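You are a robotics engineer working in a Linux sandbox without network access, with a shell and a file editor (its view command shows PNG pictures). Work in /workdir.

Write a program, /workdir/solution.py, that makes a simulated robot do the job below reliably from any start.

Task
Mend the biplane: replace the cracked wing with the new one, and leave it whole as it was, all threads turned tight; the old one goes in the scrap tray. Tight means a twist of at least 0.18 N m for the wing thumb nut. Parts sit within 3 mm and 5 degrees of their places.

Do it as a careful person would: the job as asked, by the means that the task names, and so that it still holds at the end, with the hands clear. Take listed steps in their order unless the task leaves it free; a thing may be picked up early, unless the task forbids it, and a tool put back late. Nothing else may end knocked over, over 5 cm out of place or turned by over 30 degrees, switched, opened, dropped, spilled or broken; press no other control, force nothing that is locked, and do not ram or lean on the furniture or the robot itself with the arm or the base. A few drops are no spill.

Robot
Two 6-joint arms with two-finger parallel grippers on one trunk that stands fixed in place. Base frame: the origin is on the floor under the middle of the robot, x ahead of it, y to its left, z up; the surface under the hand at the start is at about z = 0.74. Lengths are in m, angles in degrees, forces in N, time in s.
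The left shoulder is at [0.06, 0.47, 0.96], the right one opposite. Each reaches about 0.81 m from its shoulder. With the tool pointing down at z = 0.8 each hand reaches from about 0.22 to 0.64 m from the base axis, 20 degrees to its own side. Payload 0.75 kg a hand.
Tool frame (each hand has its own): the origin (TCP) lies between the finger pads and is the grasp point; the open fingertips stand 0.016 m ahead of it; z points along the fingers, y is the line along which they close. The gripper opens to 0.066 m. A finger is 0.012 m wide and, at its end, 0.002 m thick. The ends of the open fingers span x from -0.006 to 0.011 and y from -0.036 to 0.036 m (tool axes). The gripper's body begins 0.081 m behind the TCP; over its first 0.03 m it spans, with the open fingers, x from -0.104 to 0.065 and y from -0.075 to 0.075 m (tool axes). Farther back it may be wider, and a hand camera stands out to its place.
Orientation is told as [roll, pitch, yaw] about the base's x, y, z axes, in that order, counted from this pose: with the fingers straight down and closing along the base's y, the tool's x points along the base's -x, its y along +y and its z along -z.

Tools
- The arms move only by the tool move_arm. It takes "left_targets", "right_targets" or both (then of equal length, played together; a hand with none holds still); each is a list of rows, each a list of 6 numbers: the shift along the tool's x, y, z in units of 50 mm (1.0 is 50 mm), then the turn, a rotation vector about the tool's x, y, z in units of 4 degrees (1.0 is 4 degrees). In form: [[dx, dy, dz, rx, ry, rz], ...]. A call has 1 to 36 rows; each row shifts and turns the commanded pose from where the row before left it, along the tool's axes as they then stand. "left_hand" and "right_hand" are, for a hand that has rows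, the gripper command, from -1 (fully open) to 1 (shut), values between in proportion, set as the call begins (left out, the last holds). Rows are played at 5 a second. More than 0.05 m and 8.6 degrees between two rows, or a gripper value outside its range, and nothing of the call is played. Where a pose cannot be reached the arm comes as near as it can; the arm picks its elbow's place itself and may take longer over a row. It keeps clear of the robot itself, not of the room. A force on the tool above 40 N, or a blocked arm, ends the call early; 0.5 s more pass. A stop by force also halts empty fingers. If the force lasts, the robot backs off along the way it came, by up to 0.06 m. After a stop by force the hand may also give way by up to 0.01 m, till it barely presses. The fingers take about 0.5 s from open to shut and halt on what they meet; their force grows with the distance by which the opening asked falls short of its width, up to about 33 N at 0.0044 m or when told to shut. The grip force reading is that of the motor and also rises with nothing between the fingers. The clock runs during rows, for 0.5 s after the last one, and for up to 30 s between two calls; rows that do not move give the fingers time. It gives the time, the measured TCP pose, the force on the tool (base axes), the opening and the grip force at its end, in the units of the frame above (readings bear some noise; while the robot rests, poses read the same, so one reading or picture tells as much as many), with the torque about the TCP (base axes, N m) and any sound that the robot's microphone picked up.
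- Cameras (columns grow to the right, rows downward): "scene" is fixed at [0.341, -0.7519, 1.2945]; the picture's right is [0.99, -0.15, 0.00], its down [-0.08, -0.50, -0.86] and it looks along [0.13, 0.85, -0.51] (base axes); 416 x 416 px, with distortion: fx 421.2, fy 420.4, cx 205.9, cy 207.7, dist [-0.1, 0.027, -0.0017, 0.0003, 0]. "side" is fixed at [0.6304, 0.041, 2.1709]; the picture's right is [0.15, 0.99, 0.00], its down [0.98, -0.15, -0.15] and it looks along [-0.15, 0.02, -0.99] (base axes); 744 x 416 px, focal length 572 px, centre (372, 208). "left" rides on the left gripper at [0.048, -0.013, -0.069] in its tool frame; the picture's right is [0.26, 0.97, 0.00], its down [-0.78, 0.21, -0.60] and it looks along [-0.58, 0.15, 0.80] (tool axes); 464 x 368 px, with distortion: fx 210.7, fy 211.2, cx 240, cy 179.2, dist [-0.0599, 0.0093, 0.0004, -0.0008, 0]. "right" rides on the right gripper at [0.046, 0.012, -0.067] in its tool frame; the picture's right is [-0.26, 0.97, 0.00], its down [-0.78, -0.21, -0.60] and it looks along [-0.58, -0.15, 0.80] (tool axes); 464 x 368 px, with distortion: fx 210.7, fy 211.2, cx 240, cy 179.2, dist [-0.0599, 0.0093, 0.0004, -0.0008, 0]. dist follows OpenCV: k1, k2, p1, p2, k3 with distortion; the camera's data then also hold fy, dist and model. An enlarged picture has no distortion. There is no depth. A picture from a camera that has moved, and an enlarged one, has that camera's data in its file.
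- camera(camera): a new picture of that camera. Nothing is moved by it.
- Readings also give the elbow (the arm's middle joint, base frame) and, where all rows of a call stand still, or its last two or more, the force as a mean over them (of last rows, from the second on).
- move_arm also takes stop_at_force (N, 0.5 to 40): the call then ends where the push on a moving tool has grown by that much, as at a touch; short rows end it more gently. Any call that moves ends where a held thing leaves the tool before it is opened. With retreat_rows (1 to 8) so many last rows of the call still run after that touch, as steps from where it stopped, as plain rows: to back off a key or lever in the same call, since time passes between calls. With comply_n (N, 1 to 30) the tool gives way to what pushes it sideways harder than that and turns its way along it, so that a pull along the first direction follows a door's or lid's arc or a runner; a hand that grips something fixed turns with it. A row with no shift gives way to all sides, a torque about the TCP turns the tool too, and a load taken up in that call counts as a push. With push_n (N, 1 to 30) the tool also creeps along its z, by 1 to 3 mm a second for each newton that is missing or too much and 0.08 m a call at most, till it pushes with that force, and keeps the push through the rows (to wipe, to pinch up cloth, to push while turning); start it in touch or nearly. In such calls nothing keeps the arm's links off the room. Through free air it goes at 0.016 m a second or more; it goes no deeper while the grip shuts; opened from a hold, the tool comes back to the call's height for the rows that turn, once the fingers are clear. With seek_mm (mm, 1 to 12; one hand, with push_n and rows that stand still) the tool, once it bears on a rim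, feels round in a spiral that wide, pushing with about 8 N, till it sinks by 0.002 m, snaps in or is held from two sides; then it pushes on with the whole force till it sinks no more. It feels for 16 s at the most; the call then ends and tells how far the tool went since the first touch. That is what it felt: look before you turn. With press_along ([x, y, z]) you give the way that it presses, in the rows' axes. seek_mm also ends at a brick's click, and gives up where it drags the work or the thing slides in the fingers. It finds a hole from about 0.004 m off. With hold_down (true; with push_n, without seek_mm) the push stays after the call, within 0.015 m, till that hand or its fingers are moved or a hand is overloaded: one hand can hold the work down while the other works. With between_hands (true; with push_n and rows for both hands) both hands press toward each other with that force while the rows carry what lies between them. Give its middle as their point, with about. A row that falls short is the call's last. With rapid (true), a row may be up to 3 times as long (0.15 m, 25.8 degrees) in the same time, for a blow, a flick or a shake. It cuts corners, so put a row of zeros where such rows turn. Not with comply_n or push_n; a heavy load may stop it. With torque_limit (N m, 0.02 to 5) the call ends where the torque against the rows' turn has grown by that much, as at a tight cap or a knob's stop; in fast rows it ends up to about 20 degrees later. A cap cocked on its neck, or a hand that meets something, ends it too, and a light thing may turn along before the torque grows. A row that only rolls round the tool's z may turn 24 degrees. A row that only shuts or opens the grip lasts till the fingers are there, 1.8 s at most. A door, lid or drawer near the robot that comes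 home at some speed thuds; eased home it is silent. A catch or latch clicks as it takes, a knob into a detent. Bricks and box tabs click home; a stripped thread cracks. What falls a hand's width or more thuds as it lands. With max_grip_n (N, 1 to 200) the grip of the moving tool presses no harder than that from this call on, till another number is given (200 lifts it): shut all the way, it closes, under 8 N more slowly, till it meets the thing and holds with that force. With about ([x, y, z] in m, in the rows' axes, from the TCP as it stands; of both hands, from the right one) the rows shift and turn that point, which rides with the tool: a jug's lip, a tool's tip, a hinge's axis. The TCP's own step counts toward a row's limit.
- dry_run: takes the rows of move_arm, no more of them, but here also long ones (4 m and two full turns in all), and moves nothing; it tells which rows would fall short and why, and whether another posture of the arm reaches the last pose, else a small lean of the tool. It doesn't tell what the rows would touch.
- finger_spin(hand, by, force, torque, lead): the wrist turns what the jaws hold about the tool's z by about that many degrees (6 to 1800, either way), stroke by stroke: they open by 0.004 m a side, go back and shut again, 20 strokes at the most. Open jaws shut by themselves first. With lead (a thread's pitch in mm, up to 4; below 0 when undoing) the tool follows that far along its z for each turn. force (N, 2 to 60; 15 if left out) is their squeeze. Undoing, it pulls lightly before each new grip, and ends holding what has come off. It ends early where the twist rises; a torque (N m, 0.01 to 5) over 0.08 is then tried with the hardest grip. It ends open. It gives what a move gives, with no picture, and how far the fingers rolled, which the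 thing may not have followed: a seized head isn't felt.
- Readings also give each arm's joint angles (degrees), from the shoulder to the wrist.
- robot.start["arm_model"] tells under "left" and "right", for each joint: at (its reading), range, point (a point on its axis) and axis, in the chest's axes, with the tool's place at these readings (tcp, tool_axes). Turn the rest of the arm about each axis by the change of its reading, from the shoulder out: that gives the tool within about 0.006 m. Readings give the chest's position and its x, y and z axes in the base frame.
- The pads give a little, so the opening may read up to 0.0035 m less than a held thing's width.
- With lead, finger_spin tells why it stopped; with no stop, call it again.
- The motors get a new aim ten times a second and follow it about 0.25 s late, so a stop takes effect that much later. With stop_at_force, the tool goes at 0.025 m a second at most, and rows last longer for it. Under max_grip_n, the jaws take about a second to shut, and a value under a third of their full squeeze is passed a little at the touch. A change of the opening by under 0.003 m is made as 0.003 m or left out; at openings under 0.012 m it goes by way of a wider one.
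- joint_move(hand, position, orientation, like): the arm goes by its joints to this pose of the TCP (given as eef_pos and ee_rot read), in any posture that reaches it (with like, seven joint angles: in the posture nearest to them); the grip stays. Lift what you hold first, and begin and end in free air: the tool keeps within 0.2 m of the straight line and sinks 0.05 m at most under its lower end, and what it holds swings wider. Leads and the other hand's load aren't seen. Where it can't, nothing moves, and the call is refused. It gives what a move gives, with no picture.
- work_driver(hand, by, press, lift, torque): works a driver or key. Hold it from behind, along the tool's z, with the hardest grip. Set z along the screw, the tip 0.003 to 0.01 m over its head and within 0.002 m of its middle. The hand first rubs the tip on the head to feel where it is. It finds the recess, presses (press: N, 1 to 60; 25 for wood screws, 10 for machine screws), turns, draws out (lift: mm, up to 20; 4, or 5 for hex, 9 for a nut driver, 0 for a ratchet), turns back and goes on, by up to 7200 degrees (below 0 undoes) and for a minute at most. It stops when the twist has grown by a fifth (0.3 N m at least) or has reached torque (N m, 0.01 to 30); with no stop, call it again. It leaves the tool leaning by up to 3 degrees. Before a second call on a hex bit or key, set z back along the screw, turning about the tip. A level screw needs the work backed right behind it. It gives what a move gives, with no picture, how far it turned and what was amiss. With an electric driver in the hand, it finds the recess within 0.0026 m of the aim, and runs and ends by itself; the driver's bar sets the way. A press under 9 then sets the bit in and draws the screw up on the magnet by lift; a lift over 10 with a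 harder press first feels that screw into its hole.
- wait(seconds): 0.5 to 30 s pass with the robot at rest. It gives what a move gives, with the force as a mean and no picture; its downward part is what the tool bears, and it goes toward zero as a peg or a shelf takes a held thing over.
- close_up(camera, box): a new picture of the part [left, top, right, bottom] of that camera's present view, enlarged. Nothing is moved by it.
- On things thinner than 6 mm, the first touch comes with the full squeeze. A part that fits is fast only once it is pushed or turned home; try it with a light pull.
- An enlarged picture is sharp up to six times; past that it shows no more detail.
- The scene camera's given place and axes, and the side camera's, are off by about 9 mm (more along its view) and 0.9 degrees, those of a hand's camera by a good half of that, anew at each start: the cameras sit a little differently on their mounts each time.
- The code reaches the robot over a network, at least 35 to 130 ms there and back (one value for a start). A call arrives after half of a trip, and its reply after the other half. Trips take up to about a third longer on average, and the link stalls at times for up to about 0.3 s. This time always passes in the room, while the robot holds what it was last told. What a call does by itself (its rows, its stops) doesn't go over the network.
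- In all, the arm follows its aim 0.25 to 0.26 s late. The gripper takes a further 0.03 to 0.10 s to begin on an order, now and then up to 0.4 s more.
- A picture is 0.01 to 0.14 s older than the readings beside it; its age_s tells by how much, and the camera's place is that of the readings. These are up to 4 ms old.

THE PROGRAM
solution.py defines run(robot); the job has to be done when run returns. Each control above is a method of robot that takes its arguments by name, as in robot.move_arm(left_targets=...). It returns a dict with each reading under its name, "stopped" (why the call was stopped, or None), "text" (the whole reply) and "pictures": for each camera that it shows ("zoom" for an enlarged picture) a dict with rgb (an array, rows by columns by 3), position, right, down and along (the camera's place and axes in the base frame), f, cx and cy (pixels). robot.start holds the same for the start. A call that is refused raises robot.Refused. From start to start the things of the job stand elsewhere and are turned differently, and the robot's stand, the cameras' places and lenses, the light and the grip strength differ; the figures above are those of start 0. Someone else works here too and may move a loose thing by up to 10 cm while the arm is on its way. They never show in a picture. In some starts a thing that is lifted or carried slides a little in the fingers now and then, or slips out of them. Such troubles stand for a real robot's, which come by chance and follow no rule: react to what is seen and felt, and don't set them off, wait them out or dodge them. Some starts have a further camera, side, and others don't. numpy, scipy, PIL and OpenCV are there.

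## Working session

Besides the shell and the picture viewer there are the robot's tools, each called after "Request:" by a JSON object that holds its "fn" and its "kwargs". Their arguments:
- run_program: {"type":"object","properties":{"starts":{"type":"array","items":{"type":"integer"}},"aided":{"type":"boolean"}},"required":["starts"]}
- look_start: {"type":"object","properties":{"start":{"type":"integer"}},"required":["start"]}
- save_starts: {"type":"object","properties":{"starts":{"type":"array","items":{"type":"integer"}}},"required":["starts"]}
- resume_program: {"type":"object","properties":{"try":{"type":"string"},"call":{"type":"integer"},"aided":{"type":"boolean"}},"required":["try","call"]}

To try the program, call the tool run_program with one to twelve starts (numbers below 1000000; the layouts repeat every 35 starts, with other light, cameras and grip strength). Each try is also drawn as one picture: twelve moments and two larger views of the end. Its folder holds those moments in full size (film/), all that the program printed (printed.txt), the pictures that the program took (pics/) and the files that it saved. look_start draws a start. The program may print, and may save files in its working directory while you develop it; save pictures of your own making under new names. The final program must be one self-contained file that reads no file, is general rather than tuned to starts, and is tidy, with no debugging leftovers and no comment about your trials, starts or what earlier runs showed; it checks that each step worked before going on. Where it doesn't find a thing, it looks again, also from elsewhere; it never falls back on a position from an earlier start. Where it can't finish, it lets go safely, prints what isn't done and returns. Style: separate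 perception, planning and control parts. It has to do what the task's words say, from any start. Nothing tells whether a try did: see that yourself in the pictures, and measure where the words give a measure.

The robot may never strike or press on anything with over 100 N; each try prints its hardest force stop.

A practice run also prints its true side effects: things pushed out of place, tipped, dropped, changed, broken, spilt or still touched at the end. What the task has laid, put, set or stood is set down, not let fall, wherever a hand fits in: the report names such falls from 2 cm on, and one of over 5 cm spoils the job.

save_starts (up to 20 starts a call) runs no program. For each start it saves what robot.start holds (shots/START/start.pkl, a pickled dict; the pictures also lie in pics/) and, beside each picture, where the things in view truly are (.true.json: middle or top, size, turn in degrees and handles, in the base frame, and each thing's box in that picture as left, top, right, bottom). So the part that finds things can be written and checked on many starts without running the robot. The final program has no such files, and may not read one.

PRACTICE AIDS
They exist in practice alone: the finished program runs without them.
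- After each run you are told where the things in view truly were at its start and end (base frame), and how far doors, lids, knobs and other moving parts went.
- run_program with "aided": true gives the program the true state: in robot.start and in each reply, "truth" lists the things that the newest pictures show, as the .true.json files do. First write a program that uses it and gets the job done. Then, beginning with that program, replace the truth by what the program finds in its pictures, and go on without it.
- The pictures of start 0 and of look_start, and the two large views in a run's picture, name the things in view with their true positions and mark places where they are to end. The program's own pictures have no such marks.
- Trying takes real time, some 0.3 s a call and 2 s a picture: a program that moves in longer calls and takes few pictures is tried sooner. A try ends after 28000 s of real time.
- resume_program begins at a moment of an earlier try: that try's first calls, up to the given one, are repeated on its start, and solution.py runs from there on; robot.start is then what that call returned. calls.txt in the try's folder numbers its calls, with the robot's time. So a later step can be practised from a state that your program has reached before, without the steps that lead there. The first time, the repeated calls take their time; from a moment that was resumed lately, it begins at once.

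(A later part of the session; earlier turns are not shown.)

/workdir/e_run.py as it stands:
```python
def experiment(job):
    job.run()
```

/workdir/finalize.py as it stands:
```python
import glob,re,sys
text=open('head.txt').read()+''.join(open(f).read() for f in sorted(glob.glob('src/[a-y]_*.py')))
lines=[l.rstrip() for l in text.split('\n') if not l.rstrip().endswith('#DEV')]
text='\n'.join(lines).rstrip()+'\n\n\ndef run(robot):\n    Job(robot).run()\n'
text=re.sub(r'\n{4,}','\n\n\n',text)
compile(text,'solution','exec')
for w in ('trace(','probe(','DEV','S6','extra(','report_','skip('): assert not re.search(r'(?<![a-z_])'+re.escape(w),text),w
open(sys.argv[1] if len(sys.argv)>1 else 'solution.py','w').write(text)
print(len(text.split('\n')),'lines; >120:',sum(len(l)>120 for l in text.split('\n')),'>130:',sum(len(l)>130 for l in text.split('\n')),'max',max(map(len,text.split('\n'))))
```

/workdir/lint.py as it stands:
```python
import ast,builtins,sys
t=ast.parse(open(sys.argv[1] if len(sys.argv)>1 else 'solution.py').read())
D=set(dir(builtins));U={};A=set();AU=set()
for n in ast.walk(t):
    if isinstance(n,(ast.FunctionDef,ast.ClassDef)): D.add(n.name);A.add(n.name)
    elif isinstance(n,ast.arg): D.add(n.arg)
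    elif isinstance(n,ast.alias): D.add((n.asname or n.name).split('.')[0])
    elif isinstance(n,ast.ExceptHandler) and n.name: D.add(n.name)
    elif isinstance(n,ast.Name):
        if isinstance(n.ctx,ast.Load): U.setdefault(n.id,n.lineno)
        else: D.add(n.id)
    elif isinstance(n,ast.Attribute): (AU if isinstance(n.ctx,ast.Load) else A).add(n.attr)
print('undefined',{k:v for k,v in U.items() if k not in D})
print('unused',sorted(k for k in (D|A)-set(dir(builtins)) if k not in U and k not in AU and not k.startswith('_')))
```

```bash
cd /workdir; grep -E "#####|skew|twisted|swung|SETBACK|CUT|Error|no sight crack|no load sight .*wing|FOUND|GUESS" runs/063_start149/out.txt | sed 's/ plane \[.*//' | cut -c1-170; cp e_run.py e.py; : > blob.txt; python3 finalize.py; python3 lint.py; diff old/solution_054.py solution.py | grep -c '^[<>]'; sed -n 1,40p solution.py
```

```text
179 ##### PLAN {'step': 5, 'twist': 6.0}
179 ##### options [(55, 0), (50, 0), (45, 0)]
198 ##### SWING cracked wing
199 PROBE swung cracked wing off [10.   0.6] z [0.892, 1.057] yaw 0.0 tilt 54
202 CUT left hand out of reach, approached as far as the arm can: row 6 (row 6: joint 5 at its end (1 is at the shoulder); short by 0.01 m and 4.0 degrees)
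202 SETBACK the left hand was held up on its way [0. 0. 0.]
203 ##### swing back from 55
213 PROBE swung back cracked wing off [  93.  -397.4] z [0.74, 0.758] yaw -90.0 tilt 3
223 no sight cracked wing 62 0.38
340 ##### TWIST
341 PROBE twisted cabin off [0.  0.6] z [0.804, 0.84] yaw -6.0 tilt 0
343 skew [('new wing', 0.2), ('cabin', -5.6)]
344 PROBE skew cabin off [0.  0.6] z [0.804, 0.84] yaw -6.0 tilt 0
362 skew [('new wing', 3.5), ('cabin', -0.3)]
363 PROBE skew cabin off [0.  0.6] z [0.804, 0.84] yaw -1.0 tilt 0
2871 lines; >120: 0 >130: 0 max 120
undefined {}
unused []
100
"""Mends the biplane: the cracked wing goes in the scrap tray, the new one on the plane, and the nut is turned tight.

The thumb nut, the upper wing, the cabin and the lower wing are stacked on a stud. One hand takes them off and puts
them on again; the other lays the cracked wing in the tray.

Perception  fits models of the parts to the pictures of the hands' cameras, and keeps a map of the things together
            with the errors of the arms' readings.
Planning    chooses grasps, and free spots on the table.
Control     moves the hands and handles the parts. Each step is checked; one that fails raises a Setback, upon which
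            the job looks again, picks up what has fallen, and repeats the step.

Lengths are in metres and poses are 4 x 4 matrices, unless it says otherwise.
"""

from itertools import islice, product

import cv2
import numpy as np
from scipy.ndimage import map_coordinates
from scipy.spatial import ConvexHull, QhullError
from scipy.spatial.transform import Rotation

# =============================================================================
# Geometry helpers; yaws and leans are in degrees
# =============================================================================

MM = 0.001
TOOL_DOWN = np.diag([-1.0, 1.0, -1.0])


def pose(rotation=None, position=(0.0, 0.0, 0.0)):
    matrix = np.eye(4)
    matrix[:3, 3] = position
    if rotation is not None:
        matrix[:3, :3] = rotation
    return matrix


def shift(x=0.0, y=0.0, z=0.0):
    return pose(None, (x, y, z))
```

Request:
{"fn": "run_program", "kwargs": {"starts": [150,151,152,153,154,155,156,157,158,159,160,161]}}

```text
start 150: the program ran to its end; ended at 629 s after 440 calls; force stops 0; side effects: none; picture: runs/064_start150/film.png
truly, at the start (base frame, m): biplane fuselage middle [0.369, 0.072, 0.799], turned -178.0 degrees; new wing middle [0.471, 0.311, 0.757], turned -118.0 degrees; red cabin block middle [0.368, 0.106, 0.822], turned -178.0 degrees; upper wing middle [0.368, 0.106, 0.822], turned -178.0 degrees; wing thumb nut middle [0.368, 0.106, 0.852], turned -178.0 degrees; cracked wing middle [0.368, 0.106, 0.801], turned -178.0 degrees; scrap tray top [0.5, -0.25, 0.744], turned -90.0 degrees; scrap tray middle [0.5, -0.25, 0.751], turned -90.0 degrees
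truly, at the end (base frame, m): biplane fuselage middle [0.361, 0.082, 0.799], turned 176.0 degrees; new wing middle [0.363, 0.116, 0.801], turned 176.0 degrees; red cabin block middle [0.363, 0.116, 0.822], turned 176.0 degrees; upper wing middle [0.363, 0.116, 0.822], turned 176.0 degrees; wing thumb nut middle [0.363, 0.116, 0.852], turned -154.0 degrees; cracked wing middle [0.5, -0.25, 0.747], turned -90.0 degrees; scrap tray top [0.495, -0.25, 0.744], turned -91.0 degrees; wing rest middle [0.472, 0.31, 0.747], turned -119.0 degrees; scrap tray middle [0.495, -0.25, 0.751], turned -91.0 degrees

start 151: the program ran to its end; ended at 982 s after 608 calls; force stops 0; side effects: none; picture: runs/064_start151/film.png
truly, at the start (base frame, m): biplane fuselage middle [0.472, 0.117, 0.799], turned 127.0 degrees; new wing middle [0.363, 0.363, 0.757], turned -55.0 degrees; red cabin block middle [0.499, 0.137, 0.822], turned 127.0 degrees; upper wing middle [0.499, 0.137, 0.822], turned 127.0 degrees; wing thumb nut middle [0.499, 0.137, 0.852], turned 127.0 degrees; cracked wing middle [0.499, 0.137, 0.801], turned 127.0 degrees; scrap tray top [0.45, -0.15, 0.744], turned -90.0 degrees; scrap tray middle [0.45, -0.15, 0.751], turned -90.0 degrees; wing rest middle [0.363, 0.363, 0.747], turned -55.0 degrees
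truly, at the end (base frame, m): biplane fuselage middle [0.468, 0.126, 0.799], turned 128.0 degrees; new wing middle [0.495, 0.147, 0.801], turned 129.0 degrees; red cabin block middle [0.495, 0.147, 0.822], turned 128.0 degrees; upper wing middle [0.495, 0.147, 0.822], turned 128.0 degrees; wing thumb nut middle [0.495, 0.147, 0.852], turned 67.0 degrees; cracked wing middle [0.449, -0.149, 0.747], turned 90.0 degrees; scrap tray top [0.45, -0.15, 0.744], turned -90.0 degrees; wing rest middle [0.364, 0.364, 0.747], turned -54.0 degrees
Setback: the thumb nut slipped out of the fingers.

start 152: the program ran to its end; ended at 678 s after 431 calls; force stops 0; side effects: none; picture: runs/064_start152/film.png
truly, at the start (base frame, m): biplane fuselage middle [0.459, 0.129, 0.799], turned -143.0 degrees; new wing middle [0.326, 0.412, 0.757], turned -52.0 degrees; red cabin block middle [0.439, 0.156, 0.822], turned -143.0 degrees; upper wing middle [0.439, 0.156, 0.822], turned -143.0 degrees; wing thumb nut middle [0.439, 0.156, 0.852], turned -143.0 degrees; cracked wing middle [0.439, 0.156, 0.801], turned -143.0 degrees; scrap tray top [0.45, -0.15, 0.744], turned -90.0 degrees; scrap tray middle [0.45, -0.15, 0.751], turned -90.0 degrees; wing rest middle [0.326, 0.412, 0.747], turned -52.0 degrees; leaflet middle [0.691, 0.067, 0.873], turned -87.0 degrees
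truly, at the end (base frame, m): biplane fuselage middle [0.458, 0.13, 0.799], turned -145.0 degrees; new wing middle [0.44, 0.158, 0.801], turned -145.0 degrees; red cabin block middle [0.439, 0.158, 0.822], turned -146.0 degrees; upper wing middle [0.44, 0.158, 0.822], turned -146.0 degrees; wing thumb nut middle [0.439, 0.158, 0.852], turned -81.0 degrees; cracked wing middle [0.45, -0.15, 0.747], turned 90.0 degrees; scrap tray top [0.45, -0.15, 0.744], turned -90.0 degrees; wing rest middle [0.325, 0.411, 0.747], turned -53.0 degrees
Setback: the upper wing is not where it was last seen.

start 153: the program ran to its end; ended at 718 s after 516 calls; force stops 0; side effects: none; picture: runs/064_start153/film.png
truly, at the start (base frame, m): biplane fuselage middle [0.407, 0.158, 0.799], turned 122.0 degrees; new wing middle [0.463, 0.431, 0.757], turned -60.0 degrees; red cabin block middle [0.435, 0.176, 0.822], turned 122.0 degrees; upper wing middle [0.435, 0.176, 0.822], turned 122.0 degrees; wing thumb nut middle [0.435, 0.176, 0.852], turned 122.0 degrees; cracked wing middle [0.435, 0.176, 0.801], turned 122.0 degrees; scrap tray top [0.5, -0.15, 0.744], turned -90.0 degrees; wing rest middle [0.463, 0.431, 0.747], turned -60.0 degrees; scrap tray middle [0.5, -0.15, 0.751], turned -90.0 degrees
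truly, at the end (base frame, m): biplane fuselage middle [0.398, 0.171, 0.799], turned 114.0 degrees; new wing middle [0.429, 0.186, 0.801], turned -66.0 degrees; red cabin block middle [0.429, 0.186, 0.822], turned 113.0 degrees; upper wing middle [0.429, 0.186, 0.822], turned 114.0 degrees; wing thumb nut middle [0.429, 0.185, 0.852], turned -96.0 degrees; cracked wing middle [0.5, -0.151, 0.747], turned -90.0 degrees; scrap tray top [0.5, -0.15, 0.744], turned -90.0 degrees; wing rest middle [0.462, 0.431, 0.747], turned -61.0 degrees
Setback: the upper wing has turned in the fingers.

start 154: the program ran to its end; ended at 636 s after 433 calls; force stops 0; side effects: none; picture: runs/064_start154/film.png
truly, at the start (base frame, m): biplane fuselage middle [0.39, 0.217, 0.799], turned 173.0 degrees; new wing middle [0.612, 0.298, 0.757], turned -101.0 degrees; red cabin block middle [0.394, 0.25, 0.822], turned 173.0 degrees; upper wing middle [0.394, 0.25, 0.822], turned 173.0 degrees; wing thumb nut middle [0.394, 0.25, 0.852], turned 173.0 degrees; cracked wing middle [0.394, 0.25, 0.801], turned 173.0 degrees; scrap tray top [0.5, -0.25, 0.744], turned -90.0 degrees; scrap tray middle [0.5, -0.25, 0.751], turned -90.0 degrees; wing rest middle [0.612, 0.298, 0.747], turned -101.0 degrees; leaflet middle [0.756, -0.072, 0.873], turned -79.0 degrees
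truly, at the end (base frame, m): biplane fuselage middle [0.385, 0.216, 0.799], turned 170.0 degrees; new wing middle [0.39, 0.25, 0.801], turned 170.0 degrees; red cabin block middle [0.39, 0.25, 0.822], turned 170.0 degrees; upper wing middle [0.39, 0.25, 0.822], turned 170.0 degrees; wing thumb nut middle [0.39, 0.25, 0.852], turned -69.0 degrees; cracked wing middle [0.503, -0.247, 0.747], turned -90.0 degrees; scrap tray top [0.502, -0.249, 0.744], turned -90.0 degrees; scrap tray middle [0.502, -0.249, 0.751], turned -90.0 degrees

start 155: the program ran to its end; ended at 653 s after 432 calls; force stops 0; side effects: none; picture: runs/064_start155/film.png
truly, at the start (base frame, m): biplane fuselage middle [0.461, 0.138, 0.799], turned -170.0 degrees; new wing middle [0.39, 0.402, 0.757], turned -92.0 degrees; red cabin block middle [0.456, 0.171, 0.822], turned -170.0 degrees; upper wing middle [0.456, 0.171, 0.822], turned -170.0 degrees; wing thumb nut middle [0.456, 0.171, 0.852], turned -170.0 degrees; cracked wing middle [0.456, 0.171, 0.801], turned -170.0 degrees; scrap tray top [0.5, -0.2, 0.744], turned -90.0 degrees; scrap tray middle [0.5, -0.2, 0.751], turned -90.0 degrees; leaflet middle [0.76, 0.024, 0.873], turned -89.0 degrees
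truly, at the end (base frame, m): biplane fuselage middle [0.458, 0.143, 0.799], turned -170.0 degrees; new wing middle [0.452, 0.176, 0.801], turned 10.0 degrees; red cabin block middle [0.452, 0.176, 0.822], turned -171.0 degrees; upper wing middle [0.452, 0.176, 0.822], turned -170.0 degrees; wing thumb nut middle [0.452, 0.176, 0.852], turned -18.0 degrees; cracked wing middle [0.501, -0.199, 0.747], turned -90.0 degrees; scrap tray top [0.501, -0.2, 0.744], turned -90.0 degrees; wing rest middle [0.392, 0.402, 0.747], turned -91.0 degrees

start 156: the program ran to its end; ended at 684 s after 465 calls; force stops 0; side effects: none; picture: runs/064_start156/film.png
truly, at the start (base frame, m): biplane fuselage middle [0.436, 0.068, 0.799], turned 175.0 degrees; new wing middle [0.503, 0.344, 0.757], turned -79.0 degrees; red cabin block middle [0.439, 0.102, 0.822], turned 175.0 degrees; upper wing middle [0.439, 0.102, 0.822], turned 175.0 degrees; wing thumb nut middle [0.439, 0.102, 0.852], turned 175.0 degrees; cracked wing middle [0.439, 0.102, 0.801], turned 175.0 degrees; scrap tray top [0.5, -0.25, 0.744], turned -90.0 degrees; scrap tray middle [0.5, -0.25, 0.751], turned -90.0 degrees; wing rest middle [0.503, 0.344, 0.747], turned -79.0 degrees
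truly, at the end (base frame, m): biplane fuselage middle [0.429, 0.075, 0.799], turned 170.0 degrees; new wing middle [0.436, 0.108, 0.801], turned 170.0 degrees; red cabin block middle [0.436, 0.108, 0.822], turned 170.0 degrees; upper wing middle [0.436, 0.108, 0.822], turned 170.0 degrees; wing thumb nut middle [0.435, 0.108, 0.852], turned -103.0 degrees; cracked wing middle [0.499, -0.247, 0.747], turned 90.0 degrees; scrap tray top [0.499, -0.25, 0.744], turned -90.0 degrees; wing rest middle [0.504, 0.344, 0.747], turned -78.0 degrees; scrap tray middle [0.499, -0.25, 0.751], turned -90.0 degrees

start 157: the program ran to its end; ended at 709 s after 502 calls; force stops 0; side effects: none; picture: runs/064_start157/film.png
truly, at the start (base frame, m): biplane fuselage middle [0.428, -0.029, 0.799], turned -143.0 degrees; new wing middle [0.491, 0.239, 0.757], turned -60.0 degrees; red cabin block middle [0.408, -0.002, 0.822], turned -143.0 degrees; upper wing middle [0.408, -0.002, 0.822], turned -143.0 degrees; wing thumb nut middle [0.408, -0.002, 0.852], turned -143.0 degrees; cracked wing middle [0.408, -0.002, 0.801], turned -143.0 degrees; scrap tray top [0.5, -0.3, 0.744], turned -90.0 degrees; scrap tray middle [0.5, -0.3, 0.751], turned -90.0 degrees; wing rest middle [0.491, 0.239, 0.747], turned -60.0 degrees
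truly, at the end (base frame, m): biplane fuselage middle [0.427, -0.026, 0.799], turned -143.0 degrees; new wing middle [0.406, 0.0, 0.801], turned -143.0 degrees; red cabin block middle [0.406, 0.0, 0.822], turned -143.0 degrees; upper wing middle [0.406, 0.001, 0.822], turned -143.0 degrees; wing thumb nut middle [0.406, 0.001, 0.852], turned -23.0 degrees; cracked wing middle [0.501, -0.3, 0.747], turned -90.0 degrees; scrap tray top [0.499, -0.3, 0.744], turned -90.0 degrees; scrap tray middle [0.499, -0.3, 0.751], turned -90.0 degrees; wing rest middle [0.49, 0.239, 0.747], turned -59.0 degrees

start 158: the program ran to its end; ended at 682 s after 435 calls; force stops 0; side effects: none; picture: runs/064_start158/film.png
truly, at the start (base frame, m): biplane fuselage middle [0.405, 0.027, 0.799], turned -150.0 degrees; new wing middle [0.467, 0.3, 0.757], turned -55.0 degrees; red cabin block middle [0.388, 0.057, 0.822], turned -150.0 degrees; upper wing middle [0.388, 0.057, 0.822], turned -150.0 degrees; wing thumb nut middle [0.388, 0.057, 0.852], turned -150.0 degrees; cracked wing middle [0.388, 0.057, 0.801], turned -150.0 degrees; scrap tray top [0.5, -0.25, 0.744], turned -90.0 degrees; scrap tray middle [0.5, -0.25, 0.751], turned -90.0 degrees; wing rest middle [0.467, 0.3, 0.747], turned -55.0 degrees
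truly, at the end (base frame, m): biplane fuselage middle [0.401, 0.045, 0.799], turned -146.0 degrees; new wing middle [0.383, 0.073, 0.801], turned 34.0 degrees; red cabin block middle [0.382, 0.073, 0.822], turned -147.0 degrees; upper wing middle [0.382, 0.073, 0.822], turned -146.0 degrees; wing thumb nut middle [0.382, 0.073, 0.852], turned -115.0 degrees; cracked wing middle [0.503, -0.249, 0.747], turned 90.0 degrees; scrap tray top [0.497, -0.249, 0.744], turned -90.0 degrees; wing rest middle [0.466, 0.3, 0.747], turned -56.0 degrees; scrap tray middle [0.497, -0.249, 0.751], turned -90.0 degrees

start 159: the program ran to its end; ended at 683 s after 465 calls; force stops 0; side effects: none; picture: runs/064_start159/film.png
truly, at the start (base frame, m): biplane fuselage middle [0.397, 0.021, 0.799], turned -172.0 degrees; new wing middle [0.391, 0.318, 0.757], turned -85.0 degrees; red cabin block middle [0.393, 0.055, 0.822], turned -172.0 degrees; upper wing middle [0.393, 0.055, 0.822], turned -172.0 degrees; wing thumb nut middle [0.393, 0.055, 0.852], turned -172.0 degrees; cracked wing middle [0.393, 0.055, 0.801], turned -172.0 degrees; scrap tray top [0.5, -0.25, 0.744], turned -90.0 degrees; scrap tray middle [0.5, -0.25, 0.751], turned -90.0 degrees
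truly, at the end (base frame, m): biplane fuselage middle [0.394, 0.026, 0.799], turned -173.0 degrees; new wing middle [0.39, 0.059, 0.801], turned -173.0 degrees; red cabin block middle [0.391, 0.059, 0.822], turned -173.0 degrees; upper wing middle [0.39, 0.06, 0.822], turned -173.0 degrees; wing thumb nut middle [0.39, 0.059, 0.852], turned -173.0 degrees; cracked wing middle [0.501, -0.248, 0.747], turned 90.0 degrees; scrap tray top [0.502, -0.25, 0.744], turned -90.0 degrees; wing rest middle [0.39, 0.318, 0.747], turned -86.0 degrees; scrap tray middle [0.502, -0.25, 0.751], turned -90.0 degrees

start 160: the program ran to its end; ended at 729 s after 491 calls; force stops 0; side effects: none; picture: runs/064_start160/film.png
truly, at the start (base frame, m): biplane fuselage middle [0.504, 0.065, 0.799], turned 165.0 degrees; new wing middle [0.387, 0.359, 0.757], turned -106.0 degrees; red cabin block middle [0.513, 0.098, 0.822], turned 165.0 degrees; upper wing middle [0.513, 0.098, 0.822], turned 165.0 degrees; wing thumb nut middle [0.513, 0.098, 0.852], turned 165.0 degrees; cracked wing middle [0.513, 0.098, 0.801], turned 165.0 degrees; scrap tray top [0.5, -0.25, 0.744], turned -90.0 degrees; wing rest middle [0.387, 0.359, 0.747], turned -106.0 degrees; scrap tray middle [0.5, -0.25, 0.751], turned -90.0 degrees
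truly, at the end (base frame, m): biplane fuselage middle [0.505, 0.065, 0.799], turned 165.0 degrees; new wing middle [0.515, 0.098, 0.801], turned 164.0 degrees; red cabin block middle [0.515, 0.098, 0.822], turned 164.0 degrees; upper wing middle [0.515, 0.098, 0.822], turned 164.0 degrees; wing thumb nut middle [0.514, 0.098, 0.852], turned 108.0 degrees; cracked wing middle [0.503, -0.248, 0.747], turned 90.0 degrees; scrap tray top [0.5, -0.25, 0.744], turned -90.0 degrees; wing rest middle [0.386, 0.359, 0.747], turned -107.0 degrees; scrap tray middle [0.5, -0.25, 0.751], turned -90.0 degrees

start 161: the program ran to its end; ended at 609 s after 416 calls; force stops 0; side effects: none; picture: runs/064_start161/film.png
truly, at the start (base frame, m): biplane fuselage middle [0.398, 0.103, 0.799], turned 176.0 degrees; new wing middle [0.49, 0.396, 0.757], turned -56.0 degrees; red cabin block middle [0.4, 0.136, 0.822], turned 176.0 degrees; upper wing middle [0.4, 0.136, 0.822], turned 176.0 degrees; wing thumb nut middle [0.4, 0.136, 0.852], turned 176.0 degrees; cracked wing middle [0.4, 0.136, 0.801], turned 176.0 degrees; scrap tray top [0.55, -0.2, 0.744], turned -90.0 degrees; wing rest middle [0.49, 0.396, 0.747], turned -56.0 degrees; scrap tray middle [0.55, -0.2, 0.751], turned -90.0 degrees; leaflet middle [0.709, 0.218, 0.873], turned -85.0 degrees
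truly, at the end (base frame, m): biplane fuselage middle [0.39, 0.11, 0.799], turned 171.0 degrees; new wing middle [0.395, 0.143, 0.801], turned 170.0 degrees; red cabin block middle [0.395, 0.143, 0.822], turned 170.0 degrees; upper wing middle [0.395, 0.143, 0.822], turned 170.0 degrees; wing thumb nut middle [0.395, 0.143, 0.852], turned -39.0 degrees; cracked wing middle [0.552, -0.199, 0.747], turned -90.0 degrees; scrap tray top [0.549, -0.2, 0.744], turned -90.0 degrees; wing rest middle [0.488, 0.396, 0.747], turned -55.0 degrees
```

View /workdir/runs/064_start151/film.png

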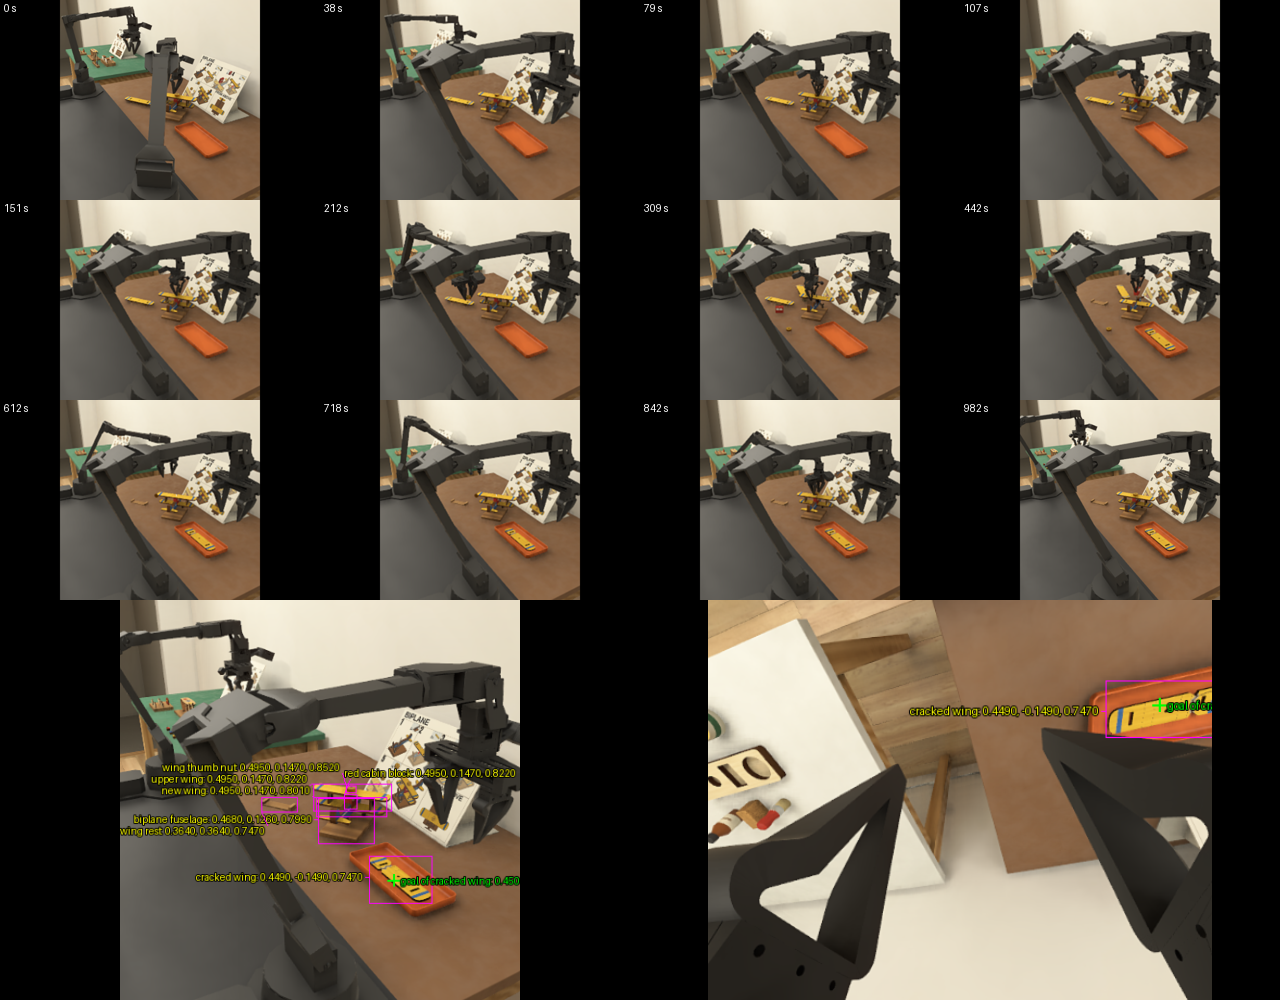

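```bash
cd /workdir; cmp solution.py runs/064_start150/solution.py && echo "same file as tried"; python3 lint.py; grep -n -i -E "DEV|trace\(|probe\(|truth|pickle|open\(|start [0-9]|trial run|practice" solution.py | head; sed -n '/def tighten/,/^# ====/p' solution.py; grep -n -E "^[A-Z_, ]*(TIGHT|TWIST|TORQUE)[A-Z_, ]* =" solution.py; cat runs/064_start*/printed.txt
```

```text
same file as tried
undefined {}
unused []
    def tighten(self, hand):
        """Run the nut down, and draw it up till it takes the full twist also with a new grip."""
        plane, force, draws, heading = self.kit.plane, DRAWING_PRESS, [], None
        for stroke in range(16):
            if stroke or not hand.load:
                self.grip(hand, -ROLL_END)
            if draws and abs(wrap(yaw_of(self.world.place(plane)) - heading)) > 4.0:
                force += 3.0
            if not draws and not self.run_down(hand):
                continue
            if hand.wrist_roll() > ROLL_END - 75:
                self.grip(hand, 0.0)
            heading = yaw_of(self.world.place(plane))
            most = self.draw_up(hand, force)
            self.world.loosen(plane, 0.001, 8.0)
            if most > BINDING:
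                draws.append(most)
            if most > JUST_TIGHT and self.nut.level > self.nut.seat + 2 * PITCH:
                self.undo(hand)
                raise Setback("the thumb nut bound before its seat")
            if len(draws) > 1 and max(draws) >= (TIGHT if len(draws) < 4 else JUST_TIGHT):
                self.release(hand)
                self.nut.level = self.nut.seat
                hand.move(hand.within_reach(shift(z=0.04) @ hand.pose()))
                return
            if len(draws) == 5:
                break
        raise Setback("the thumb nut does not come tight")


# =============================================================================
1980:TWISTS = [turn("z", yaw) for yaw in (0.0, 0.7, -0.7, 1.5, -1.5, 2.5, -2.5)]
2248:BINDING, JUST_TIGHT, TIGHT, VERY_TIGHT = 0.14, 0.22, 0.245, 0.33  # N m as read, with some friction of the wrist
Setback: the thumb nut slipped out of the fingers.
Setback: the upper wing is not where it was last seen.
Setback: the upper wing has turned in the fingers.
```

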